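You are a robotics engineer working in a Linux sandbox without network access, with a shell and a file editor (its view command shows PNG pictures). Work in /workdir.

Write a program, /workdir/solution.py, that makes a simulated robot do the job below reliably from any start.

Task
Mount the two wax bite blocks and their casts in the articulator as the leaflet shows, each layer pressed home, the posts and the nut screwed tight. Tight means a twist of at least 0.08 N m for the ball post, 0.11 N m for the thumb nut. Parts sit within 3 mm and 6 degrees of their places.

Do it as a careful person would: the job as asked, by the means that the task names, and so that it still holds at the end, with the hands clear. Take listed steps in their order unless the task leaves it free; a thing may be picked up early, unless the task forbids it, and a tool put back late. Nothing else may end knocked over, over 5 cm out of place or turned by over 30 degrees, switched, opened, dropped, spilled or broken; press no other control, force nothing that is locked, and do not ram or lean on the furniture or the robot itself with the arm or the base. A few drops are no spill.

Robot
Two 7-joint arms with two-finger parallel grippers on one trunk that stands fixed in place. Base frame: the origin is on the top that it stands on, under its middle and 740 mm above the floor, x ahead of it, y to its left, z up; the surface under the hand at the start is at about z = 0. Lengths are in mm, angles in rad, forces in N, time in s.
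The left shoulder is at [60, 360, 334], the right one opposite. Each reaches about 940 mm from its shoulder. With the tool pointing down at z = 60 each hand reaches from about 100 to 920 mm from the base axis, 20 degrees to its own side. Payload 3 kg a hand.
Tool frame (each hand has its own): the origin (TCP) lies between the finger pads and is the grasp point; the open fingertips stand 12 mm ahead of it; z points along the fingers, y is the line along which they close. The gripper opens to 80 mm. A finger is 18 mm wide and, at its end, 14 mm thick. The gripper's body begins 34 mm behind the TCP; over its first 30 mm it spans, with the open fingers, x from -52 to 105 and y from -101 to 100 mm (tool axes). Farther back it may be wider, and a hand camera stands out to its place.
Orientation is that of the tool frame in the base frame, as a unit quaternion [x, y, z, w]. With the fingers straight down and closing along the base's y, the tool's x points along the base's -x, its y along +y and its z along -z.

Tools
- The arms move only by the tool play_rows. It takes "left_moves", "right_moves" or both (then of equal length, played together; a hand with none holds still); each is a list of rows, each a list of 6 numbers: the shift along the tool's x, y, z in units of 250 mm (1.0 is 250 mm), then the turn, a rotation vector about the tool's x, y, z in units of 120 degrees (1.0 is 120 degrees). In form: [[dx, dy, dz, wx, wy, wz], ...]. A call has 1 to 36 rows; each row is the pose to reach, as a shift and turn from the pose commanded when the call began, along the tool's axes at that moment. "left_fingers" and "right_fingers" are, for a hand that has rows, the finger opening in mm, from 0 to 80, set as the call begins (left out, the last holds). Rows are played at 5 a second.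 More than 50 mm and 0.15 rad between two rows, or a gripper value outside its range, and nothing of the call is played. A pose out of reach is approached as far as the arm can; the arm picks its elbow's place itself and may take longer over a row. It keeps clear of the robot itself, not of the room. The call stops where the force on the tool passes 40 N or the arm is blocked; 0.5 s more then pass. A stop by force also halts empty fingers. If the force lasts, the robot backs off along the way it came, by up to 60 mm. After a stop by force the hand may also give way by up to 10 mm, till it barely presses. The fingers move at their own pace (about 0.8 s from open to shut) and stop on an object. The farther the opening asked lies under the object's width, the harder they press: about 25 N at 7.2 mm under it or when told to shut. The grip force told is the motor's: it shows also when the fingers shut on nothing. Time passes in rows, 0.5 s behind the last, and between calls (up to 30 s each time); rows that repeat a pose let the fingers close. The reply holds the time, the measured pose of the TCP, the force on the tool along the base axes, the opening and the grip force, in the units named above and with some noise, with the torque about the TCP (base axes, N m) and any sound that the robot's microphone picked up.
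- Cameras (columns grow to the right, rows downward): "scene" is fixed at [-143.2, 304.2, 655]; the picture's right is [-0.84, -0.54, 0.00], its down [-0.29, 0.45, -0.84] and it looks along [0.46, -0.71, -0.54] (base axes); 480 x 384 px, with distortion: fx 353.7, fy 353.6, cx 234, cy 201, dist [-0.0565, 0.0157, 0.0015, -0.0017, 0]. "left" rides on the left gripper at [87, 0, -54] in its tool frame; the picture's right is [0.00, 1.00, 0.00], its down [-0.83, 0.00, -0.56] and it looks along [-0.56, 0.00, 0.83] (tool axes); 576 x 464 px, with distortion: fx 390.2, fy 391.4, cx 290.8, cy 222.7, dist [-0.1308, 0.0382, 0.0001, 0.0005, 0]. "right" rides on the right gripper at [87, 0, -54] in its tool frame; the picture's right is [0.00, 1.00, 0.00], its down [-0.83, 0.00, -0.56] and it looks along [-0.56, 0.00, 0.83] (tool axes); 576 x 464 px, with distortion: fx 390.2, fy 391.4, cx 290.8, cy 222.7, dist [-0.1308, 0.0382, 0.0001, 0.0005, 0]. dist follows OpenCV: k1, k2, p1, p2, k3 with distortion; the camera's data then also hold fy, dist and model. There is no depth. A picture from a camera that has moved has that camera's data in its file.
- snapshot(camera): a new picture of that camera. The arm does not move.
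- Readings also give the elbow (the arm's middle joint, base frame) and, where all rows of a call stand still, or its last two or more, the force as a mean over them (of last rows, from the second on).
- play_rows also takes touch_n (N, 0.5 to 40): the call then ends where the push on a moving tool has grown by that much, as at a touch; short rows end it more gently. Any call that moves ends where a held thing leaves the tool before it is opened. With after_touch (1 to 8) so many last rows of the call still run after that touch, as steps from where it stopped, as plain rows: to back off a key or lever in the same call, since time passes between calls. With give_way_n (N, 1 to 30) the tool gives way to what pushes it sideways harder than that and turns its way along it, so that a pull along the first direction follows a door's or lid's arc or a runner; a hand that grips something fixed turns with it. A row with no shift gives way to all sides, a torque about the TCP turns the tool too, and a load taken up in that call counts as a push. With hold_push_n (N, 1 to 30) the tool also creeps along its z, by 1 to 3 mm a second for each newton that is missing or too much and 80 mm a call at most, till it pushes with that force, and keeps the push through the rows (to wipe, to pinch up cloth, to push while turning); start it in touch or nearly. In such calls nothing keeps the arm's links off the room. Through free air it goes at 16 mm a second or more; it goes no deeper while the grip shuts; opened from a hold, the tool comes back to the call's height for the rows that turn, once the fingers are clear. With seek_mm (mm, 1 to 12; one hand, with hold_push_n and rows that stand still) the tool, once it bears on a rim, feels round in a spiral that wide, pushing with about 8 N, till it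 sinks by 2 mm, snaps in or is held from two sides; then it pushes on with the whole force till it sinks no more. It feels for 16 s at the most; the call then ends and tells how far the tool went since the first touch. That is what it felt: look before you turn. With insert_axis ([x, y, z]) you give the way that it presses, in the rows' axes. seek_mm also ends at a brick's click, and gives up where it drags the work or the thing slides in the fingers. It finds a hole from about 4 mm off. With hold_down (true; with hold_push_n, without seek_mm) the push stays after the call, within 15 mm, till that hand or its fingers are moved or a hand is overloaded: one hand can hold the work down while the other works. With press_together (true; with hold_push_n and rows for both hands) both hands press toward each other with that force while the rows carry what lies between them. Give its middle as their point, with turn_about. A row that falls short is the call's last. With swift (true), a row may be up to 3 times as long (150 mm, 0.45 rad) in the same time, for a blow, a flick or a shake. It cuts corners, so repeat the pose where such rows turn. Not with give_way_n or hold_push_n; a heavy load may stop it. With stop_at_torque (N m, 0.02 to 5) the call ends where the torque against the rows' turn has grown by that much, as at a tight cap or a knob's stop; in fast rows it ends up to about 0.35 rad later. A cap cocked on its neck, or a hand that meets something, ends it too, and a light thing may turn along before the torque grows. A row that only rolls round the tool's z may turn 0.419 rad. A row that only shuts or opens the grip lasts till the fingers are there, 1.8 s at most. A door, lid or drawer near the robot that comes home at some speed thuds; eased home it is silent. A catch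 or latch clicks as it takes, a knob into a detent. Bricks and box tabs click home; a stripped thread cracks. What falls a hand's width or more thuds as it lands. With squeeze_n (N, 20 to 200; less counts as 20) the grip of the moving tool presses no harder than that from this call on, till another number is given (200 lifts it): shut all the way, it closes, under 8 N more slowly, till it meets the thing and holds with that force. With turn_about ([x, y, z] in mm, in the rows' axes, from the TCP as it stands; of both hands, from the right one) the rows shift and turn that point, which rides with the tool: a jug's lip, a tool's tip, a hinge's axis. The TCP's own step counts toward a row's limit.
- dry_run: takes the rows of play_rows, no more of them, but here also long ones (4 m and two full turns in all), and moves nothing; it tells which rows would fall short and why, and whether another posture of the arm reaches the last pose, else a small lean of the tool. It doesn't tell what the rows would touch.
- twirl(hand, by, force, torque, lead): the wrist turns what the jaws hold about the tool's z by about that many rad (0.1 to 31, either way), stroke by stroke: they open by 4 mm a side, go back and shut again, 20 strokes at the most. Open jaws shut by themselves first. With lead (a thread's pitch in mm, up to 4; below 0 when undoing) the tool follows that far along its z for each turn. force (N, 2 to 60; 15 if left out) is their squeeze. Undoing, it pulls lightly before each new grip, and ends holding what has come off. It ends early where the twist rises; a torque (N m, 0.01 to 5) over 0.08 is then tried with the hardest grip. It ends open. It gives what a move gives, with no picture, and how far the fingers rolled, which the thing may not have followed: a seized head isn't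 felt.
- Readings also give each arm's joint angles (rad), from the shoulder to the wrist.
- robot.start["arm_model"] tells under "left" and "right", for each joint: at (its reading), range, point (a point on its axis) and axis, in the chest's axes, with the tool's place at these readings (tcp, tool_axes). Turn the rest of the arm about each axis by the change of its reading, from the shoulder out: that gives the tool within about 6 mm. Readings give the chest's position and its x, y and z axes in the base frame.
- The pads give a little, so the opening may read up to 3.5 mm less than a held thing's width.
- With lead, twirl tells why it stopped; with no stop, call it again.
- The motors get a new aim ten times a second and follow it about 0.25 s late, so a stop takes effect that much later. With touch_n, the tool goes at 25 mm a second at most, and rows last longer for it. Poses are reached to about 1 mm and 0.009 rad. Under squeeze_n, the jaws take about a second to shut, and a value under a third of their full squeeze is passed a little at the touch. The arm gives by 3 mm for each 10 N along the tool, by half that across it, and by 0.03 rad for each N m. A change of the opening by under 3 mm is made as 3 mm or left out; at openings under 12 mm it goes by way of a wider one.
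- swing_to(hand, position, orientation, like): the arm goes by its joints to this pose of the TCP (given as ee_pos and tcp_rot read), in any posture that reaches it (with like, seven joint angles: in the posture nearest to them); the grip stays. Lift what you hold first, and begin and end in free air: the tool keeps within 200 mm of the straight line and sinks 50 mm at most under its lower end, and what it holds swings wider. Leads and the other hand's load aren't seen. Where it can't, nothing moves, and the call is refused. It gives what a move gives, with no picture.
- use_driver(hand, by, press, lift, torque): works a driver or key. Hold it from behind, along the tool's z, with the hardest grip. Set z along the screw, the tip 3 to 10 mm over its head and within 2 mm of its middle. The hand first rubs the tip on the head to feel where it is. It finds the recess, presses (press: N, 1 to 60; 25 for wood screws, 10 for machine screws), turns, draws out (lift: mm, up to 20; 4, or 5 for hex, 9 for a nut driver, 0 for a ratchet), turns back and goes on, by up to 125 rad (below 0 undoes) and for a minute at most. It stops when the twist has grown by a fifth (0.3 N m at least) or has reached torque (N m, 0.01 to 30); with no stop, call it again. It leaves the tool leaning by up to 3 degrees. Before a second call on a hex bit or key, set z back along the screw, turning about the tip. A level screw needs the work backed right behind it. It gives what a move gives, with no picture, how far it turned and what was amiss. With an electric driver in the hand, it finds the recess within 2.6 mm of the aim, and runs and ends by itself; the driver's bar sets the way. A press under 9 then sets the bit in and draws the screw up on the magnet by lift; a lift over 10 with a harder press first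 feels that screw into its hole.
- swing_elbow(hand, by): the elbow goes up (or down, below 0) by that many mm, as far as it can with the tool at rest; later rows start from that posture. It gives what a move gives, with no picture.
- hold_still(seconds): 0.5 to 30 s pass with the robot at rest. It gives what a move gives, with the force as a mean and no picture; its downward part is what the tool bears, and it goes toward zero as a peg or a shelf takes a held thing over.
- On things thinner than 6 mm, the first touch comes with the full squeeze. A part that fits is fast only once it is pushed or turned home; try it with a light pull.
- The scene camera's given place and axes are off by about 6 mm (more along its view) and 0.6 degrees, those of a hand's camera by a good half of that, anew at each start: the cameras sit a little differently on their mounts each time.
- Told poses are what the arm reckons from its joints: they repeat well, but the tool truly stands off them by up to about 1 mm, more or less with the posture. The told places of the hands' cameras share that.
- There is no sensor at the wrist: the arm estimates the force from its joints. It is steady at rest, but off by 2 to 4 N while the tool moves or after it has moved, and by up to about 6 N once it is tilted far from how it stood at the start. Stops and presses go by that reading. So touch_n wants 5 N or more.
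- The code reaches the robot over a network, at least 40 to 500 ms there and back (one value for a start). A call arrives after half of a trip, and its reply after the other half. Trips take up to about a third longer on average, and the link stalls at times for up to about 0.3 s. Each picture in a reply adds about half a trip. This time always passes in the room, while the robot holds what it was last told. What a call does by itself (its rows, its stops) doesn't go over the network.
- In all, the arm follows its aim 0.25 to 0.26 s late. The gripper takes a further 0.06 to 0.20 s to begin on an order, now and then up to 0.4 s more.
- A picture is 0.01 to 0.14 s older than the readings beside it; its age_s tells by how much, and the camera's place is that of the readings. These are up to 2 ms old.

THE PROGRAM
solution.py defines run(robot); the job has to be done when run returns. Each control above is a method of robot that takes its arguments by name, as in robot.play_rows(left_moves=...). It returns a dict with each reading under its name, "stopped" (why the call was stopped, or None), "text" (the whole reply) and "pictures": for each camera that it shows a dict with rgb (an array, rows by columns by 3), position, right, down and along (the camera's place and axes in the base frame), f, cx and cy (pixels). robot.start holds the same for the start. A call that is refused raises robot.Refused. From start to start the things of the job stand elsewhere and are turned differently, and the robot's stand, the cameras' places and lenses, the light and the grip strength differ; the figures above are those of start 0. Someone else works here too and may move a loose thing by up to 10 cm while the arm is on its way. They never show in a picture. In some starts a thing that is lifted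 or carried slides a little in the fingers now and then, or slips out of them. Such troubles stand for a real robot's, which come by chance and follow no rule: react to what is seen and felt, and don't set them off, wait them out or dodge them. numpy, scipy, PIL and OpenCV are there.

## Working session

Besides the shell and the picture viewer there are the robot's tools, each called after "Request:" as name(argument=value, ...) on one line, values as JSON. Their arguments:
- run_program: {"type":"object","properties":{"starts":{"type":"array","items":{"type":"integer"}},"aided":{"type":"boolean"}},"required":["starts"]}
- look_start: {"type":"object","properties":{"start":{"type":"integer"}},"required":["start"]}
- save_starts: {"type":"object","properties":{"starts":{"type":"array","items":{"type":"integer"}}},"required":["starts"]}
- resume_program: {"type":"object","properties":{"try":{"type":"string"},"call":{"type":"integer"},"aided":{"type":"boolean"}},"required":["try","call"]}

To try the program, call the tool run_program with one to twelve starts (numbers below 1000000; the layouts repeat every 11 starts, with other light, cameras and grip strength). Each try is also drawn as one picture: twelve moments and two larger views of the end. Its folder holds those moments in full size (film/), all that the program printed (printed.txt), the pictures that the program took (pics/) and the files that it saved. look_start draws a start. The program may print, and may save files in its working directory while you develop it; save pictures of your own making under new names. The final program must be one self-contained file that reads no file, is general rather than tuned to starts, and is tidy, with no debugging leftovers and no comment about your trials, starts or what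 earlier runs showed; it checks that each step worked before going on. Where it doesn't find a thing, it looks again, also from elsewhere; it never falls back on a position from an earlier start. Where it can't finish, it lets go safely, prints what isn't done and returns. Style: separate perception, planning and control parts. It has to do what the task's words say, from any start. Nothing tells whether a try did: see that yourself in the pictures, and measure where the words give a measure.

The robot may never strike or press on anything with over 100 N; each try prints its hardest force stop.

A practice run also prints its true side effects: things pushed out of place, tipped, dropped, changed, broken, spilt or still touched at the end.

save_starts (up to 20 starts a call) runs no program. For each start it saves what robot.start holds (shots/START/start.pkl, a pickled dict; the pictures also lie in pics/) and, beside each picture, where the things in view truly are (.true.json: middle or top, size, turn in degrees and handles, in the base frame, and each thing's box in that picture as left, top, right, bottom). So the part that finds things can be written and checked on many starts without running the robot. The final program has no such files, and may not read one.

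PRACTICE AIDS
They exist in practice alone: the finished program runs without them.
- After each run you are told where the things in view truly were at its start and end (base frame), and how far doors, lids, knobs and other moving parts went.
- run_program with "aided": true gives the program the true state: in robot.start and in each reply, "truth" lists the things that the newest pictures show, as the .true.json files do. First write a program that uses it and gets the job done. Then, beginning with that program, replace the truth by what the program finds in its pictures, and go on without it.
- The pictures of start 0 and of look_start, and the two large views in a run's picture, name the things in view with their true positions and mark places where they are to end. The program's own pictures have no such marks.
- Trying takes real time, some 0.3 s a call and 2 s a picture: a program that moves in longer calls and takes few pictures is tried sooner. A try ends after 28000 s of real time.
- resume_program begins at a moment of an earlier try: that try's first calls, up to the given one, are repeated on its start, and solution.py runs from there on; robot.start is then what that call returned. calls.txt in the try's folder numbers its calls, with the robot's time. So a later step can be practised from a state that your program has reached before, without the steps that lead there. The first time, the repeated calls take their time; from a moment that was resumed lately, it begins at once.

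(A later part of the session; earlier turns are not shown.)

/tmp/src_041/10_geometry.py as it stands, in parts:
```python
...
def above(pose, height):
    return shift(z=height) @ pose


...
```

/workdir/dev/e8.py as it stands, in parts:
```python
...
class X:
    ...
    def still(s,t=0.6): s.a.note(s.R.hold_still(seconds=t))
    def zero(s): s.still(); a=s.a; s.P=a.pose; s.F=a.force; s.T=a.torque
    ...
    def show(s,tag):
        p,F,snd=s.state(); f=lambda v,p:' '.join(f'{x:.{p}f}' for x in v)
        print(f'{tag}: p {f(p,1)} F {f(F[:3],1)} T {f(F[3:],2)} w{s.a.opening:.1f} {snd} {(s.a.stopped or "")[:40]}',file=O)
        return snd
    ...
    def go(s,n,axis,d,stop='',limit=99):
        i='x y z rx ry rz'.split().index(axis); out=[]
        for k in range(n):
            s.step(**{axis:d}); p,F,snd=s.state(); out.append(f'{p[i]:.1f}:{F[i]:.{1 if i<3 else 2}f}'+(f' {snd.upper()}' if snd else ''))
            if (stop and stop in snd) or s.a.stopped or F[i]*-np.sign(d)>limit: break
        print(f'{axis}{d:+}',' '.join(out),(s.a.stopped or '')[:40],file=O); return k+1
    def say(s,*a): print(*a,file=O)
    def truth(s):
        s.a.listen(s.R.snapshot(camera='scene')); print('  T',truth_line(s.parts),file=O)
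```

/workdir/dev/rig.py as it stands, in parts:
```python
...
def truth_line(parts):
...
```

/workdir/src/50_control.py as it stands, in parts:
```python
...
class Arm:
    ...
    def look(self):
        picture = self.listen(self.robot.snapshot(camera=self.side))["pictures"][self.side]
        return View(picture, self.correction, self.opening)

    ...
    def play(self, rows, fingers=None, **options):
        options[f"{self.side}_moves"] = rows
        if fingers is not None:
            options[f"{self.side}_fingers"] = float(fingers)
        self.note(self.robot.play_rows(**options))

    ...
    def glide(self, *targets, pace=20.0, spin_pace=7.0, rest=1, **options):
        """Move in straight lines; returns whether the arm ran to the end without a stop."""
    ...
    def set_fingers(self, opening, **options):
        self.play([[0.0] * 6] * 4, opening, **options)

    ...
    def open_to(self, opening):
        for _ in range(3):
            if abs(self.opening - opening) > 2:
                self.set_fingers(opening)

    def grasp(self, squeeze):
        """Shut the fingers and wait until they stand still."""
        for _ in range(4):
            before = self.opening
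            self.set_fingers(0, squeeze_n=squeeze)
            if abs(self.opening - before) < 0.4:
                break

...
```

```bash
cd /workdir; cat $(ls -d runs/*_start56 | tail -1)/x.txt | sed 's/ T .*w57..//'
```

```text
tool x in base frame yaw -92.43085650089141
z-1 -0.1:2.1 -0.1:4.4 -0.1:6.7 -1.7:7.1 POP -2.2:8.1 -2.9:7.9 
at [0. 0. 0.] up: p 0.8 -0.3 -2.9 0.1 0.1 -0.0 F -0.6 -1.4 7.9  
    down: p 0.2 -0.2 0.2 0.1 0.2 0.1 F 2.3 -3.1 -2.0  
at [-1.  0.  0.] up: p 0.7 -0.5 -3.4 0.1 0.1 -0.0 F 0.5 -1.1 7.7  
    down: p -0.0 -0.3 0.1 0.1 0.2 0.0 F 2.7 -1.6 -1.9  
at [-2.  0.  0.] up: p -0.9 -0.5 -2.7 -0.1 0.2 0.0 F 1.6 0.5 7.3  
    down: p -0.9 -0.7 0.1 0.1 0.2 0.0 F 3.9 -0.8 -2.0  
at [-1.  1.  0.] up: p -0.4 0.6 -3.2 0.1 0.1 -0.0 F 1.0 -2.0 7.1  
    down: p -0.6 0.7 0.3 0.1 0.1 -0.0 F 3.2 -1.2 -1.8  
at [0. 1. 0.] up: p 0.9 0.6 -3.2 0.1 0.1 0.1 F -0.1 -1.2 8.3  
    down: p 0.3 0.4 0.3 0.1 0.1 0.1 F 3.0 -1.8 -2.4  
at [1. 1. 0.] up: p 1.6 0.3 -3.2 0.1 -0.1 0.1 F -2.3 -0.3 8.7  
    down: p 1.2 0.4 0.2 0.1 0.1 0.1 F 2.1 -0.6 -0.6  
at [1. 0. 0.] up: p 2.1 -0.2 -3.7 0.1 0.1 0.1 F -0.4 -0.6 8.9  
    down: p 1.6 -0.7 0.3 0.1 0.2 0.0 F 1.2 0.4 -3.2  
at [ 1. -1.  0.] up: p 2.4 -2.4 -3.4 0.1 0.1 -0.0 F -1.2 -0.2 7.2  
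    down: p 2.2 -1.6 0.3 0.1 0.2 0.0 F 1.3 -1.8 -3.2  
at [ 0. -1.  0.] up: p 1.0 -1.2 -3.6 0.1 0.1 -0.0 F 0.9 -1.4 7.0  
    down: p 1.1 -1.1 0.5 0.1 0.2 0.0 F 3.3 -1.4 -2.3  
at [-1. -1.  0.] up: p 0.3 -1.6 -3.2 -0.1 0.1 0.0 F 0.5 1.7 8.4  
    down: p -0.4 -0.9 0.2 0.1 0.2 0.0 F 2.5 -0.2 -0.0  
at [-1.   0.   1.5] up: p -0.2 -1.1 -3.7 0.0 0.2 1.5 F 0.1 0.1 8.6  
    down: p -0.0 -0.5 0.5 -0.1 0.2 1.5 F 1.7 -1.4 -2.1  
at [-1.   0.  -1.5] up: p 0.2 -0.6 -3.8 -0.2 0.2 -1.3 F -0.3 -1.3 9.5  
    down: p 0.1 -0.3 0.4 -0.1 0.2 -1.3 F 2.1 -3.1 -0.7  
at [0. 2. 0.] up: p 1.5 1.2 -3.4 -0.1 0.1 0.3 F 1.2 -0.6 7.2  
    down: p 0.5 1.2 0.6 0.1 0.2 0.2 F 1.9 -3.6 -2.7  
at [ 0. -2.  0.] up: p 1.0 -2.6 -3.5 -0.2 0.2 0.3 F -1.7 0.9 8.0  
    down: p 0.6 -2.5 0.4 -0.1 0.2 0.3 F 1.2 -1.2 -2.4  
at [2. 0. 0.] up: p 3.2 -0.4 -3.6 -0.2 0.2 0.3 F -1.9 -0.9 8.2  
    down: p 2.1 -0.7 0.5 -0.2 0.0 0.3 F -0.6 -1.2 -0.5  
```

```bash
cd /workdir; cat > solution.py <<'E'
import sys; sys.path.insert(0,'/workdir/dev')
from e8 import *
def run(robot):
    x=X(robot,'left'); a=x.a
    for h in (14,18,24,32,50,14):
        a.play([[0,0,-k/250,0,0,0] for k in (*np.linspace(2,h,h//3),h,h)]); x.show(f'up {h}')
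        a.play([[0,0,k/250,0,0,0] for k in (*np.linspace(2,h-8,h//3),h-8)]); x.go(10,'z',1); x.truth()
        a.play([[0,0,-2/250,0,0,0]]*2)
E
```

```text
(no output)
```

Request:
resume_program(try="043_start56", call=193, aided=true)

```text
start 56: the program ran to its end; ended at 456 s after 85 calls; force stops 0; side effects: ar up plate is still touched; picture: runs/048_start56/film.png
truly, at the start (base frame, mm): articulator base middle [254.0, -170.0, 12.0], turned -93.0 degrees; articulator top arm middle [475.0, -162.0, 9.0], turned 0.0 degrees; incisal pin middle [399.0, -375.0, 69.0], turned -78.0 degrees; white-topped mounting plate middle [216.0, -39.0, 13.0], turned -92.0 degrees; horseshoe master cast middle [317.0, -34.0, 14.0], turned -95.0 degrees; horseshoe bite block middle [418.0, -25.0, 10.0], turned -84.0 degrees; palate bite block middle [205.0, -299.0, 10.0], turned -110.0 degrees; keyed master cast middle [321.0, -295.0, 13.0], turned -88.0 degrees; blue-topped mounting plate middle [410.0, -295.0, 19.0], turned -89.0 degrees; ball post middle [295.0, -397.0, 64.0], turned 102.0 degrees; ball post middle [349.0, -386.0, 64.0], turned 102.0 degrees; incisal table middle [150.0, 20.0, 7.0], turned 93.0 degrees; thumb nut middle [430.0, 44.0, 8.0], turned 108.0 degrees; bite leaflet middle [642.0, -160.0, 133.0], turned -90.0 degrees; orange towel middle [251.0, -583.0, 18.0], its own corners [[272.0, -569.0, 3.0], [321.0, -685.0, 12.0], [185.0, -613.0, 6.0], [235.0, -440.0, 3.0]], 34% lying open; post holder middle [349.0, -386.0, 17.0], turned -78.0 degrees
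truly, at the end (base frame, mm): articulator base middle [253.0, -170.0, 12.0], turned -93.0 degrees; articulator top arm middle [475.0, -162.0, 9.0], turned 0.0 degrees; incisal pin middle [399.0, -375.0, 69.0], turned -78.0 degrees; white-topped mounting plate middle [258.0, -171.0, 26.0], turned -93.0 degrees; horseshoe master cast middle [257.0, -170.0, 47.0], turned -93.0 degrees; horseshoe bite block middle [251.0, -170.0, 64.0], turned -93.0 degrees; palate bite block middle [252.0, -170.0, 84.0], turned -93.0 degrees; keyed master cast middle [257.0, -170.0, 100.0], turned -93.0 degrees; blue-topped mounting plate middle [258.0, -170.0, 127.0], turned -93.0 degrees; ball post middle [295.0, -397.0, 64.0], turned 102.0 degrees; ball post middle [349.0, -386.0, 64.0], turned 102.0 degrees; thumb nut middle [430.0, 44.0, 8.0], turned 108.0 degrees; post holder middle [349.0, -386.0, 17.0], turned -78.0 degrees; knock-out disc middle [435.0, 130.0, 4.0], turned -90.0 degrees; bite leaflet middle [642.0, -160.0, 133.0], turned -90.0 degrees; orange towel middle [251.0, -583.0, 18.0], its own corners [[272.0, -569.0, 3.0], [321.0, -685.0, 12.0], [185.0, -613.0, 6.0], [235.0, -440.0, 3.0]], 34% lying open
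```

```bash
cd /workdir; cat $(ls -d runs/*_start56 | tail -1)/x.txt | sed 's/ T .*w57..//'
```

```text
up 14: p 0.9 -0.8 -11.2 0.1 0.1 -0.0 F 1.9 -2.1 8.7 pop 
z+1 -4.5:6.6 -3.8:6.1 -2.6:6.3 -1.6:6.4 -1.5:5.3 -0.1:7.1 -0.0:2.9 -0.0:0.8 -0.0:-1.5 -0.0:-3.7 
  T horb 0,-0,-1 y0 | palb 0,-0,-0 y0 | keyc -0,-0,-0 y0 | blup -0,-0,-1 y0
up 18: p 1.0 -0.8 -15.8 0.1 0.1 -0.0 F -0.1 -0.3 8.6  
z+1 -4.2:6.3 -4.0:6.5 -2.5:6.1 -1.8:6.2 -1.6:4.9 -0.0:5.4 0.1:1.2 0.1:-1.0 0.1:-3.2 0.1:-5.6 
  T horb 0,-1,-1 y0 | palb 0,-0,-0 y0 | keyc -0,-0,-0 y0 | blup -0,-0,-1 y0
up 24: p 0.9 -1.0 -21.6 0.1 0.1 -0.0 F -0.8 0.3 8.5  
z+1 -4.7:6.9 -3.2:7.4 -2.8:7.7 -1.7:7.1 -1.6:6.0 0.1:5.7 0.2:2.2 0.2:-0.1 0.2:-2.3 0.2:-4.6 
  T horb 0,-0,-1 y0 | palb 0,-0,-0 y0 | keyc -0,-0,-0 y0 | blup -0,-0,-1 y0
up 32: p 0.4 -0.3 -29.8 0.1 0.1 -0.0 F -1.9 -0.1 9.3  
z+1 -4.6:7.3 -3.9:6.8 -2.8:6.8 -1.5:6.6 -1.4:5.5 -0.0:6.4 0.1:2.9 0.1:0.6 0.1:-1.8 0.1:-4.0 
  T horb 0,-0,-1 y-1 | palb 0,-0,-0 y0 | keyc -0,-0,-0 y0 | blup -0,-0,-1 y0
up 50: p 1.2 -0.8 -47.3 0.1 0.1 -0.0 F -1.1 -0.9 8.8  
z+1 -4.6:6.1 -3.4:6.9 -3.0:6.7 -1.7:6.7 -1.5:5.7 -0.0:5.0 0.1:2.3 0.1:0.2 0.1:-2.2 0.1:-4.6 
  T horb 0,-0,-1 y-1 | palb 0,-0,-0 y0 | keyc -0,-0,-0 y0 | blup -0,-0,-1 y0
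up 14: p 0.7 -0.6 -11.7 0.1 0.1 -0.0 F -0.2 -0.9 8.5  
z+1 -4.8:6.6 -4.1:6.3 -2.2:7.0 -1.6:6.7 -1.4:5.8 -0.1:4.5 -0.0:1.7 -0.0:-0.6 -0.0:-2.9 -0.0:-5.2 
  T horb 0,-1,-1 y0 | palb 0,-0,-0 y0 | keyc -0,-0,-0 y0 | blup -0,-0,-1 y0
```

```bash
cd /workdir; grep -E "heard|lower" runs/043_start56/trace.txt | head -12 | cut -c1-120; cat > solution.py <<'E'
import sys; sys.path.insert(0,'/workdir/dev')
from e8 import *
def run(robot):
    x=X(robot,'left' if robot.start['left_grasp_force']>5 else 'right'); a=x.a
    for h in (4,8,4):
        x.go(h*2,'z',-.5); x.truth(); x.go(h*2+4,'z',.5); x.truth(); x.go(4,'z',-.5)
    a.set_fingers(a.opening+12); x.show('open'); x.still(2); x.show('wait'); x.truth()
E
```

```text
[55 107s]    ! heard: snap
[56 108s] lower [ 258.1 -172.    29.1  -29.6  179.5] -> 0.48
[84 155s]    ! heard: snap
[85 156s] lower [ 261.2 -170.3   50.6  -52.4  179.1] -> -0.00
[109 199s]    ! heard: snap
[110 200s] lower [ 261.1 -191.3   77.2  113.2  179.4] -> 0.15
[135 245s]    ! heard: snap, pop
[136 246s] lower [ 259.  -170.7   92.7 -171.1  168.2] -> -0.12
[137 248s]    ! heard: snap
[161 289s]    ! heard: snap
[162 290s] lower [ 256.8 -171.8  107.2   87.2  179.7] -> 0.24
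[192 337s]    ! heard: snap
```

Request:
resume_program(try="043_start56", call=110, aided=true)

```text
start 56: the program ran to its end; ended at 321 s after 98 calls; force stops 0; side effects: none; picture: runs/049_start56/film.png
truly, at the start (base frame, mm): articulator base middle [254.0, -170.0, 12.0], turned -93.0 degrees; articulator top arm middle [475.0, -162.0, 9.0], turned 0.0 degrees; incisal pin middle [399.0, -375.0, 69.0], turned -78.0 degrees; white-topped mounting plate middle [216.0, -39.0, 13.0], turned -92.0 degrees; horseshoe master cast middle [317.0, -34.0, 14.0], turned -95.0 degrees; horseshoe bite block middle [418.0, -25.0, 10.0], turned -84.0 degrees; palate bite block middle [205.0, -299.0, 10.0], turned -110.0 degrees; keyed master cast middle [321.0, -295.0, 13.0], turned -88.0 degrees; blue-topped mounting plate middle [410.0, -295.0, 19.0], turned -89.0 degrees; ball post middle [295.0, -397.0, 64.0], turned 102.0 degrees; ball post middle [349.0, -386.0, 64.0], turned 102.0 degrees; incisal table middle [150.0, 20.0, 7.0], turned 93.0 degrees; thumb nut middle [430.0, 44.0, 8.0], turned 108.0 degrees; bite leaflet middle [642.0, -160.0, 133.0], turned -90.0 degrees; orange towel middle [251.0, -583.0, 18.0], its own corners [[272.0, -569.0, 3.0], [321.0, -685.0, 12.0], [185.0, -613.0, 6.0], [235.0, -440.0, 3.0]], 34% lying open; post holder middle [349.0, -386.0, 17.0], turned -78.0 degrees
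truly, at the end (base frame, mm): articulator base middle [253.0, -170.0, 12.0], turned -94.0 degrees; articulator top arm middle [475.0, -162.0, 9.0], turned 0.0 degrees; incisal pin middle [399.0, -375.0, 69.0], turned -78.0 degrees; white-topped mounting plate middle [258.0, -170.0, 26.0], turned -94.0 degrees; horseshoe master cast middle [257.0, -170.0, 47.0], turned -93.0 degrees; palate bite block middle [205.0, -299.0, 10.0], turned -110.0 degrees; keyed master cast middle [321.0, -295.0, 13.0], turned -88.0 degrees; blue-topped mounting plate middle [410.0, -295.0, 19.0], turned -89.0 degrees; ball post middle [295.0, -397.0, 64.0], turned 102.0 degrees; ball post middle [349.0, -386.0, 64.0], turned 102.0 degrees; thumb nut middle [430.0, 44.0, 8.0], turned 108.0 degrees; post holder middle [349.0, -386.0, 17.0], turned -78.0 degrees; blue stone cast middle [244.0, 130.0, 11.0], turned -95.0 degrees; waxed lower denture middle [340.0, 130.0, 11.0], turned -84.0 degrees; knock-out disc middle [435.0, 130.0, 4.0], turned -90.0 degrees; bite leaflet middle [642.0, -160.0, 133.0], turned -90.0 degrees
```

```bash
cd /workdir; cat $(ls -d runs/*_start56 | tail -1)/x.txt | sed 's/ T .*w[0-9.]*//; s/| keyc.*//'
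```

```text
z-0.5 0.0:0.1 0.0:-0.0 0.0:1.7 -0.1:3.9 0.0:3.9 -3.1:1.5 POP -3.0:1.5 -3.9:1.5 
  T horb 0,-0,3 y0 t1 | palb 131,-40,-74 y-17 
z+0.5 -2.6:1.0 -2.6:1.0 -2.6:1.0 -1.8:1.2 -1.7:1.2 -1.0:-0.4 -1.0:-0.5 0.2:0.1 SNAP 0.2:-1.6 0.2:-1.8 0.2:-3.9 0.3:-3.9 
  T horb 0,-0,3 y0 t1 | palb 131,-40,-74 y-17 
z-0.5 0.3:-3.7 0.2:-1.8 0.3:-1.8 0.2:0.6 
z-0.5 0.2:0.6 0.2:3.5 0.2:4.0 0.2:6.8 0.2:7.1 -3.0:0.9 POP -2.8:0.9 -4.0:1.4 -4.0:1.5 -4.6:1.7 -4.6:1.8 -5.7:2.1 -5.7:2.2 -6.6:2.8 -6.6:2.7 -7.5:3.2 
  T horb 0,-0,3 y0 t1 | palb 131,-40,-74 y-17 
z+0.5 -7.5:3.2 -6.6:2.4 -6.6:2.4 -5.3:1.8 -5.3:1.8 -4.4:0.3 -4.4:0.2 -3.0:0.5 -3.0:0.4 -2.3:-0.3 -2.3:-0.3 -2.3:-0.3 -1.4:-0.7 -1.4:-0.7 -1.0:-2.5 0.3:-1.5 SNAP 0.3:-3.4 0.3:-3.3 0.3:-5.6 0.3:-5.7 
  T horb 0,-0,3 y0 t1 | palb 131,-40,-74 y-17 
z-0.5 0.3:-5.6 0.3:-3.7 0.3:-3.6 0.3:-1.1 
z-0.5 0.3:-1.1 0.3:1.9 0.3:2.1 0.2:5.0 0.2:5.3 -3.0:0.4 POP -2.8:0.3 -3.6:0.8 
  T horb 0,-0,3 y0 t1 | palb 131,-40,-74 y-17 
z+0.5 -3.1:0.2 -3.1:0.2 -2.2:0.5 -2.2:0.5 -1.0:0.2 -1.0:0.2 -0.7:-1.8 0.1:-0.6 SNAP 0.1:-2.4 0.1:-2.4 0.1:-4.7 0.1:-4.7 
  T horb 0,-0,3 y1 t1 | palb 131,-38,-74 y-16 
z-0.5 0.1:-4.5 0.1:-2.7 0.1:-2.5 0.1:0.0 
open: p 0.8 0.1 0.2 -0.3 -0.3 -0.0 F -0.1 -0.5 -0.1  
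wait: p 0.8 0.1 0.1 -0.3 -0.3 -0.0 F -0.2 -0.5 -0.3  
  T horb 0,-0,3 y1 t1 | palb 131,-38,-74 y-16 
```

```bash
cd /workdir; cat > solution.py <<'E'
import sys; sys.path.insert(0,'/workdir/dev')
from e8 import *
def run(robot):
    x=X(robot,'left'); a=x.a
    for k in range(3):
        x.go(7,'z',-1); x.truth(); x.go(7,'z',1); x.show('down'); a.set_fingers(70); x.show('open'); x.still(3); x.show('wait'); x.truth()
        a.grasp(200); x.show('shut')
    a.set_fingers(70); x.show('open')
    a.glide(above(a.pose,45)); a.open_to(42); a.glide(above(a.pose,-25)); x.zero(); x.go(16,'z',1.2,limit=33); x.go(12,'z',-1.5); x.truth()
E
```

```text
(no output)
```

Request:
resume_program(try="043_start56", call=193, aided=true)

```text
start 56: the program ran to its end; ended at 465 s after 94 calls; force stops 0; side effects: ar up plate is still touched; picture: runs/050_start56/film.png
truly, at the start (base frame, mm): articulator base middle [254.0, -170.0, 12.0], turned -93.0 degrees; articulator top arm middle [475.0, -162.0, 9.0], turned 0.0 degrees; incisal pin middle [399.0, -375.0, 69.0], turned -78.0 degrees; white-topped mounting plate middle [216.0, -39.0, 13.0], turned -92.0 degrees; horseshoe master cast middle [317.0, -34.0, 14.0], turned -95.0 degrees; horseshoe bite block middle [418.0, -25.0, 10.0], turned -84.0 degrees; palate bite block middle [205.0, -299.0, 10.0], turned -110.0 degrees; keyed master cast middle [321.0, -295.0, 13.0], turned -88.0 degrees; blue-topped mounting plate middle [410.0, -295.0, 19.0], turned -89.0 degrees; ball post middle [295.0, -397.0, 64.0], turned 102.0 degrees; ball post middle [349.0, -386.0, 64.0], turned 102.0 degrees; incisal table middle [150.0, 20.0, 7.0], turned 93.0 degrees; thumb nut middle [430.0, 44.0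, 8.0], turned 108.0 degrees; bite leaflet middle [642.0, -160.0, 133.0], turned -90.0 degrees; orange towel middle [251.0, -583.0, 18.0], its own corners [[272.0, -569.0, 3.0], [321.0, -685.0, 12.0], [185.0, -613.0, 6.0], [235.0, -440.0, 3.0]], 34% lying open; post holder middle [349.0, -386.0, 17.0], turned -78.0 degrees
truly, at the end (base frame, mm): articulator base middle [253.0, -170.0, 12.0], turned -93.0 degrees; articulator top arm middle [475.0, -162.0, 9.0], turned 0.0 degrees; incisal pin middle [399.0, -375.0, 69.0], turned -78.0 degrees; white-topped mounting plate middle [258.0, -171.0, 26.0], turned -93.0 degrees; horseshoe master cast middle [257.0, -170.0, 47.0], turned -93.0 degrees; horseshoe bite block middle [252.0, -170.0, 63.0], turned -93.0 degrees; palate bite block middle [252.0, -170.0, 84.0], turned -93.0 degrees; keyed master cast middle [257.0, -171.0, 100.0], turned -93.0 degrees; blue-topped mounting plate middle [258.0, -171.0, 127.0], turned -93.0 degrees; ball post middle [295.0, -397.0, 64.0], turned 102.0 degrees; ball post middle [349.0, -386.0, 64.0], turned 102.0 degrees; thumb nut middle [430.0, 44.0, 8.0], turned 108.0 degrees; post holder middle [349.0, -386.0, 17.0], turned -78.0 degrees; knock-out disc middle [435.0, 130.0, 4.0], turned -90.0 degrees; bite leaflet middle [642.0, -160.0, 133.0], turned -90.0 degrees; orange towel middle [251.0, -583.0, 18.0], its own corners [[272.0, -569.0, 3.0], [321.0, -685.0, 12.0], [185.0, -613.0, 6.0], [235.0, -440.0, 3.0]], 34% lying open
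```

```bash
cd /workdir; cat $(ls -d runs/*_start56 | tail -1)/x.txt | sed 's/ T [-0-9. ]*w[0-9.]*//'
```

```text
z-1 -0.1:2.1 -0.1:4.4 -0.1:6.7 -1.7:7.1 POP -2.2:8.1 -2.9:7.9 -4.5:8.6 
  T horb 0,-0,4 y-1 | palb 0,-0,4 y0 | keyc -0,-0,5 y0 | blup -0,-0,4 y0
z+1 -3.3:8.3 -2.7:8.2 -1.5:7.2 -1.0:5.1 -0.0:5.4 -0.0:2.8 -0.0:0.6 
down: p 0.8 -0.6 -0.0 0.1 0.1 -0.0 F 0.9 -2.3 0.6  
open: p 0.9 -0.6 -0.0 0.1 0.1 -0.0 F -0.4 -1.6 5.4  
wait: p 0.9 -0.7 -0.0 0.1 0.1 -0.0 F -0.5 -1.6 5.5  
  T horb -1,-1,-1 y-1 | palb -1,-0,-0 y0 | keyc -0,-0,-0 y0 | blup -0,-0,-1 y0
shut: p 0.9 -0.7 -0.0 0.1 0.1 -0.0 F -0.4 -1.6 5.4  
z-1 -0.0:2.8 -0.0:5.1 -0.3:6.0 -1.7:5.9 -2.0:7.8 -3.4:8.0 -4.1:7.9 
  T horb -1,-0,3 y-1 | palb -1,-0,4 y0 | keyc -0,-0,4 y0 | blup -0,-0,4 y0
z+1 -3.4:8.5 -2.3:8.0 -1.5:6.7 -0.0:7.2 -0.0:5.8 -0.0:3.2 -0.0:0.8 
down: p 0.5 -0.3 -0.0 0.1 0.2 0.1 F 0.5 -1.8 0.8  
open: p 0.6 -0.3 -0.0 0.2 0.2 0.1 F -0.9 -1.1 5.7  
wait: p 0.6 -0.3 -0.0 0.2 0.2 0.1 F -0.9 -1.1 5.6  
  T horb 0,-0,-1 y0 | palb 0,-0,-0 y0 | keyc -0,-0,-0 y0 | blup -0,-0,-1 y0
shut: p 0.6 -0.3 -0.0 0.2 0.2 0.1 F -0.9 -1.0 5.5  
z-1 -0.0:3.0 -0.0:5.4 -0.3:5.5 -1.6:5.8 -1.9:7.6 -3.5:8.0 -3.9:8.2 
  T horb 0,-0,3 y0 | palb 0,-0,4 y0 | keyc -0,-0,4 y0 | blup -0,-0,3 y0
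z+1 -3.3:7.5 -1.8:7.2 -1.5:6.6 -0.8:4.5 -0.0:5.3 -0.0:2.8 0.1:0.4 
down: p 1.0 -0.4 0.1 0.1 0.2 0.1 F 0.6 -1.2 0.4  
open: p 1.1 -0.4 -0.0 0.2 0.2 0.1 F -1.0 -0.6 5.3  
wait: p 1.1 -0.4 0.1 0.2 0.2 0.1 F -1.0 -0.6 5.3  
  T horb -1,-0,-1 y0 | palb -1,-0,-0 y0 | keyc -0,-0,-0 y0 | blup -0,-0,-1 y0
shut: p 1.1 -0.5 -0.0 0.2 0.2 0.1 F -1.0 -0.7 5.4  
open: p 1.1 -0.4 0.1 0.2 0.2 0.1 F -1.0 -0.8 5.3  
z+1.2 1.1:-0.8 2.1:-0.9 2.1:-2.8 2.1:-7.2 2.1:-9.4 2.1:-11.8 2.2:-13.8 2.2:-15.2 2.3:-19.1 2.3:-21.3 2.3:-23.6 2.3:-25.7 2.3:-28.0 2.3:-30.2 2.3:-34.6 
z-1.5 2.5:-30.3 2.5:-28.0 2.5:-23.7 2.5:-21.5 2.5:-17.1 2.5:-15.0 2.5:-10.4 2.5:-8.0 2.4:-3.8 2.3:-2.5 2.3:-0.2 0.1:1.8 
  T horb 0,-0,-1 y0 | palb 0,-0,-0 y0 | keyc 1,0,-0 y0 | blup 1,0,-1 y0
```

```bash
cd /workdir; grep -E "heard|lower" runs/043_start57/trace.txt | head -14 | cut -c1-120; cat > solution.py <<'E'
import sys; sys.path.insert(0,'/workdir/dev')
from e8 import *
def run(robot):
    x=X(robot,'left' if robot.start['left_grasp_force']>5 else 'right',LEAFLET[2:5]); a=x.a
    x.truth=lambda: (a.look(),x.say('  T',truth_line(x.parts)))
    for h in (5,8,5):
        x.go(h*2,'z',-.5); x.truth(); x.go(h*2+4,'z',.5); x.truth(); x.go(4,'z',-.5)
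    a.set_fingers(a.opening+12); x.show('open'); x.still(2); x.show('wait'); x.truth()
E
```

```text
[57 114s]    ! heard: snap
[58 116s] lower [ 263.3 -170.6   28.8  -46.   179.4] -> 0.05
[85 161s]    ! heard: snap
[86 162s] lower [ 268.6 -170.3   49.3  145.8  179.7] -> 0.38
[109 202s]    ! heard: snap
[110 203s] lower [ 267.9 -190.5   75.8   41.4  179.4] -> 1.09
[158 304s]    ! heard: snap
[159 305s] lower [ 264.5 -170.8   90.7 -178.5  165.6] -> 0.29
[185 351s]    ! heard: snap
[186 352s] lower [ 268.  -172.6  106.8   45.1  179.4] -> 0.42
[218 409s] lower [ 263.7 -170.6  125.1  -27.6  179.7] -> 0.74
[237 443s]    ! heard: snap
[268 500s] lower [ 327.6 -220.3  104.2  116.2  173. ] -> 3.90
[329 727s] lower [ 328.1 -119.1  103.7    9.8  169.5] -> 11.15
```

Request:
resume_program(try="043_start57", call=159, aided=true)

```text
start 57: the program ran to its end; ended at 448 s after 106 calls; force stops 0; side effects: none; picture: runs/051_start57/film.png
truly, at the start (base frame, mm): articulator base middle [259.0, -172.0, 12.0], turned -89.0 degrees; articulator top arm middle [475.0, -162.0, 9.0], turned 0.0 degrees; incisal pin middle [359.0, -383.0, 69.0], turned -85.0 degrees; white-topped mounting plate middle [151.0, -41.0, 13.0], turned -83.0 degrees; horseshoe master cast middle [329.0, -13.0, 14.0], turned -83.0 degrees; horseshoe bite block middle [450.0, -10.0, 10.0], turned -72.0 degrees; palate bite block middle [179.0, -301.0, 10.0], turned -105.0 degrees; keyed master cast middle [315.0, -300.0, 13.0], turned -74.0 degrees; blue-topped mounting plate middle [469.0, -296.0, 19.0], turned -90.0 degrees; ball post middle [252.0, -393.0, 64.0], turned 95.0 degrees; ball post middle [307.0, -387.0, 64.0], turned 95.0 degrees; incisal table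 middle [250.0, 11.0, 7.0], turned 70.0 degrees; thumb nut middle [364.0, 63.0, 8.0], turned 88.0 degrees; orange towel middle [251.0, -583.0, 18.0], its own corners [[272.0, -569.0, 3.0], [321.0, -685.0, 12.0], [185.0, -613.0, 6.0], [235.0, -440.0, 3.0]], 34% lying open; bite leaflet middle [648.0, -182.0, 133.0], turned -89.0 degrees; post holder middle [307.0, -387.0, 17.0], turned -85.0 degrees
truly, at the end (base frame, mm): articulator base middle [259.0, -170.0, 12.0], turned -90.0 degrees; articulator top arm middle [475.0, -162.0, 9.0], turned 0.0 degrees; incisal pin middle [359.0, -383.0, 69.0], turned -85.0 degrees; white-topped mounting plate middle [264.0, -170.0, 26.0], turned -90.0 degrees; horseshoe master cast middle [263.0, -170.0, 47.0], turned -90.0 degrees; horseshoe bite block middle [258.0, -170.0, 65.0], turned -90.0 degrees; palate bite block middle [258.0, -170.0, 86.0], turned -90.0 degrees; keyed master cast middle [315.0, -300.0, 13.0], turned -74.0 degrees; blue-topped mounting plate middle [469.0, -296.0, 19.0], turned -90.0 degrees; ball post middle [252.0, -393.0, 64.0], turned 95.0 degrees; ball post middle [307.0, -387.0, 64.0], turned 95.0 degrees; incisal table middle [250.0, 11.0, 7.0], turned 70.0 degrees; thumb nut middle [364.0, 63.0, 8.0], turned 88.0 degrees; post holder middle [307.0, -387.0, 17.0], turned -85.0 degrees; blue stone cast middle [244.0, 130.0, 11.0], turned -95.0 degrees; waxed lower denture middle [340.0, 130.0, 11.0], turned -84.0 degrees
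```

```bash
cd /workdir; cat $(ls -d runs/*_start57 | tail -1)/x.txt | sed 's/ T [-0-9. ]*w[0-9.]*//; s/| keyc.*//'
```

```text
z-0.5 0.0:0.1 0.0:3.0 0.0:3.3 -1.7:0.9 POP -1.7:0.9 -2.5:0.1 -3.6:1.0 -3.5:1.0 -4.2:1.4 -4.2:1.4 
  T horb 1,1,4 y1 | palb 1,1,5 y0 
z+0.5 -4.2:1.4 -4.2:1.4 -3.1:0.5 -3.0:0.4 -1.6:1.0 -1.6:1.0 -1.6:1.0 -0.9:-0.1 -0.9:-0.1 -0.6:-1.3 0.6:0.2 1.4:-0.5 SNAP 1.5:-0.5 2.1:-0.6 
  T horb 1,-1,0 y0 | palb 0,-1,0 y0 
z-0.5 2.1:-0.6 2.2:2.2 2.2:2.5 2.1:4.6 
z-0.5 2.1:4.7 -0.8:1.1 POP -0.8:1.3 -1.8:1.4 -1.7:1.5 -2.7:1.4 -2.7:1.3 -3.7:1.1 -3.7:1.2 -4.7:1.0 -5.4:0.5 -5.4:0.5 -6.1:1.0 -6.1:0.9 -7.2:1.1 -7.2:1.1 
  T horb 1,2,9 y0 | palb 1,2,10 y0 
z+0.5 -7.2:1.1 -7.2:1.1 -6.1:1.7 -6.1:1.7 -5.0:0.6 -5.0:0.7 -4.3:1.4 -4.3:1.4 -3.4:1.1 -3.3:1.2 -1.8:1.5 -1.8:1.5 -0.6:1.7 -0.7:1.7 -0.7:1.7 0.4:0.7 0.5:0.7 1.2:-0.6 1.2:-0.7 1.5:-2.1 
  T horb 1,-0,0 y0 | palb 1,-0,1 y0 
z-0.5 1.3:-0.8 1.3:-0.1 1.3:-0.1 0.4:0.3 
z-0.5 0.4:0.2 -0.4:0.8 -1.5:0.9 -1.4:0.9 -2.1:1.7 -2.1:1.7 -3.1:1.1 -3.1:1.0 -4.2:0.7 -4.2:0.7 
  T horb 1,2,6 y0 | palb 1,2,7 y0 
z+0.5 -4.2:0.7 -4.2:0.7 -3.1:0.5 -3.1:0.4 -2.4:0.9 -2.0:1.6 -1.9:1.6 -0.6:0.4 -0.5:0.2 0.7:-0.1 0.7:-0.2 0.7:-0.2 1.6:-0.8 1.6:-0.8 
  T horb 1,-0,0 y0 t1 | palb 1,-0,1 y0 t1 
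z-0.5 1.6:-0.8 1.6:-0.8 0.6:0.3 0.5:0.2 
open: p 0.5 -0.6 0.6 0.1 -0.1 -0.1 F -0.5 -1.0 -0.1  
wait: p 0.5 -0.6 0.6 0.1 -0.1 -0.1 F -0.5 -1.0 -0.1  
  T horb 0,-0,1 y0 | palb 0,-0,2 y0 
```

```bash
cd /workdir; cat > solution.py <<'E'
import sys; sys.path.insert(0,'/workdir/dev')
from e8 import *
def run(robot):
    x=X(robot,'left'); a=x.a
    def sweep(tag,z1,n,dx=0,dy=0,rx=0,ry=0,rz=0):
        rows=[[dx*np.cos(k*1.9)/250,dy*np.sin(k*1.9)/250,z/250,rx*np.sin(k*1.3)/120,ry*np.cos(k*1.3)/120,rz*np.sin(k*2.2)/120] for k,z in enumerate(np.linspace(0,z1,n))]+[[0,0,z1/250,0,0,0]]
        a.play(rows); x.show(tag)
    x.go(6,'z',-1)
    for tag,k in (('plain',{}),('yaw',dict(rz=1.5)),('xy',dict(dx=1,dy=1)),('tilt',dict(rx=1.5,ry=1.5)),('all',dict(dx=1.5,dy=1.5,rx=2,ry=2,rz=2))):
        sweep(tag+' down',6,34,**k); sweep(tag+' up',-6,34,**k)
    x.go(16,'z',1.5,limit=25); x.truth()
E
```

```text
(no output)
```

Request:
resume_program(try="043_start56", call=193, aided=true)

```text
start 56: the program ran to its end; ended at 443 s after 32 calls; force stops 0; side effects: ar up plate is still touched; picture: runs/052_start56/film.png
truly, at the start (base frame, mm): articulator base middle [254.0, -170.0, 12.0], turned -93.0 degrees; articulator top arm middle [475.0, -162.0, 9.0], turned 0.0 degrees; incisal pin middle [399.0, -375.0, 69.0], turned -78.0 degrees; white-topped mounting plate middle [216.0, -39.0, 13.0], turned -92.0 degrees; horseshoe master cast middle [317.0, -34.0, 14.0], turned -95.0 degrees; horseshoe bite block middle [418.0, -25.0, 10.0], turned -84.0 degrees; palate bite block middle [205.0, -299.0, 10.0], turned -110.0 degrees; keyed master cast middle [321.0, -295.0, 13.0], turned -88.0 degrees; blue-topped mounting plate middle [410.0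, -295.0, 19.0], turned -89.0 degrees; ball post middle [295.0, -397.0, 64.0], turned 102.0 degrees; ball post middle [349.0, -386.0, 64.0], turned 102.0 degrees; incisal table middle [150.0, 20.0, 7.0], turned 93.0 degrees; thumb nut middle [430.0, 44.0, 8.0], turned 108.0 degrees; bite leaflet middle [642.0, -160.0, 133.0], turned -90.0 degrees; orange towel middle [251.0, -583.0, 18.0], its own corners [[272.0, -569.0, 3.0], [321.0, -685.0, 12.0], [185.0, -613.0, 6.0], [235.0, -440.0, 3.0]], 34% lying open; post holder middle [349.0, -386.0, 17.0], turned -78.0 degrees
truly, at the end (base frame, mm): articulator base middle [253.0, -170.0, 12.0], turned -93.0 degrees; articulator top arm middle [475.0, -162.0, 9.0], turned 0.0 degrees; incisal pin middle [399.0, -375.0, 69.0], turned -78.0 degrees; white-topped mounting plate middle [258.0, -171.0, 26.0], turned -93.0 degrees; horseshoe master cast middle [258.0, -170.0, 47.0], turned -93.0 degrees; horseshoe bite block middle [252.0, -171.0, 64.0], turned -95.0 degrees; palate bite block middle [253.0, -170.0, 84.0], turned -94.0 degrees; keyed master cast middle [258.0, -171.0, 100.0], turned -94.0 degrees; blue-topped mounting plate middle [259.0, -171.0, 127.0], turned -94.0 degrees; ball post middle [295.0, -397.0, 64.0], turned 102.0 degrees; ball post middle [349.0, -386.0, 64.0], turned 102.0 degrees; thumb nut middle [430.0, 44.0, 8.0], turned 108.0 degrees; post holder middle [349.0, -386.0, 17.0], turned -78.0 degrees; waxed lower denture middle [340.0, 130.0, 11.0], turned -84.0 degrees; knock-out disc middle [435.0, 130.0, 4.0], turned -90.0 degrees; bite leaflet middle [642.0, -160.0, 133.0], turned -90.0 degrees
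```

```bash
cd /workdir; cat $(ls -d runs/*_start56 | tail -1)/x.txt | sed 's/ T [-0-9. ]*w[0-9.]*//'
```

```text
z-1 -0.1:2.1 -0.1:4.4 -0.1:6.7 -1.7:7.1 POP -2.2:8.1 -2.9:7.9 
plain down: p 0.5 -0.3 0.1 0.1 0.1 -0.0 F 1.2 -1.6 0.4  
plain up: p 0.5 -0.2 -3.0 0.1 0.1 -0.0 F 0.4 -0.6 8.4  
yaw down: p 0.3 -0.4 0.2 0.0 0.2 0.0 F 0.6 -1.7 0.1  
yaw up: p 0.8 -0.4 -3.0 -0.1 -0.1 0.2 F -0.7 0.7 8.2  
xy down: p 0.8 -0.5 0.3 -0.1 0.1 0.2 F 0.2 0.3 0.5  
xy up: p 1.4 -0.5 -3.5 -0.2 -0.2 0.2 F -1.6 -0.7 8.0  
tilt down: p 0.7 -0.1 -0.0 -0.1 -0.1 0.2 F 1.3 -1.9 1.8  
tilt up: p 0.8 -0.3 -2.9 -0.4 -0.1 0.3 F 0.4 -1.3 8.3  
all down: p 1.2 -0.2 -0.3 -0.3 0.0 0.3 F 1.1 -1.3 0.2 pop snap 
all up: p 1.2 -0.4 -3.4 -0.3 0.0 0.2 F 0.5 -0.3 8.1 snap pop 
z+1.5 -1.9:7.6 -1.0:5.8 0.3:4.9 0.4:0.9 0.4:-1.4 0.5:-5.8 POP 0.5:-8.0 SNAP 0.5:-12.5 0.5:-14.2 0.5:-16.6 0.6:-20.9 0.6:-23.1 1.7:-24.5 1.7:-26.9 
  T horb 1,-0,-1 y-2 t1 | palb -0,1,-1 y-1 t1 | keyc 1,1,-0 y-1 t1 | blup 1,1,-1 y-1 t1
```

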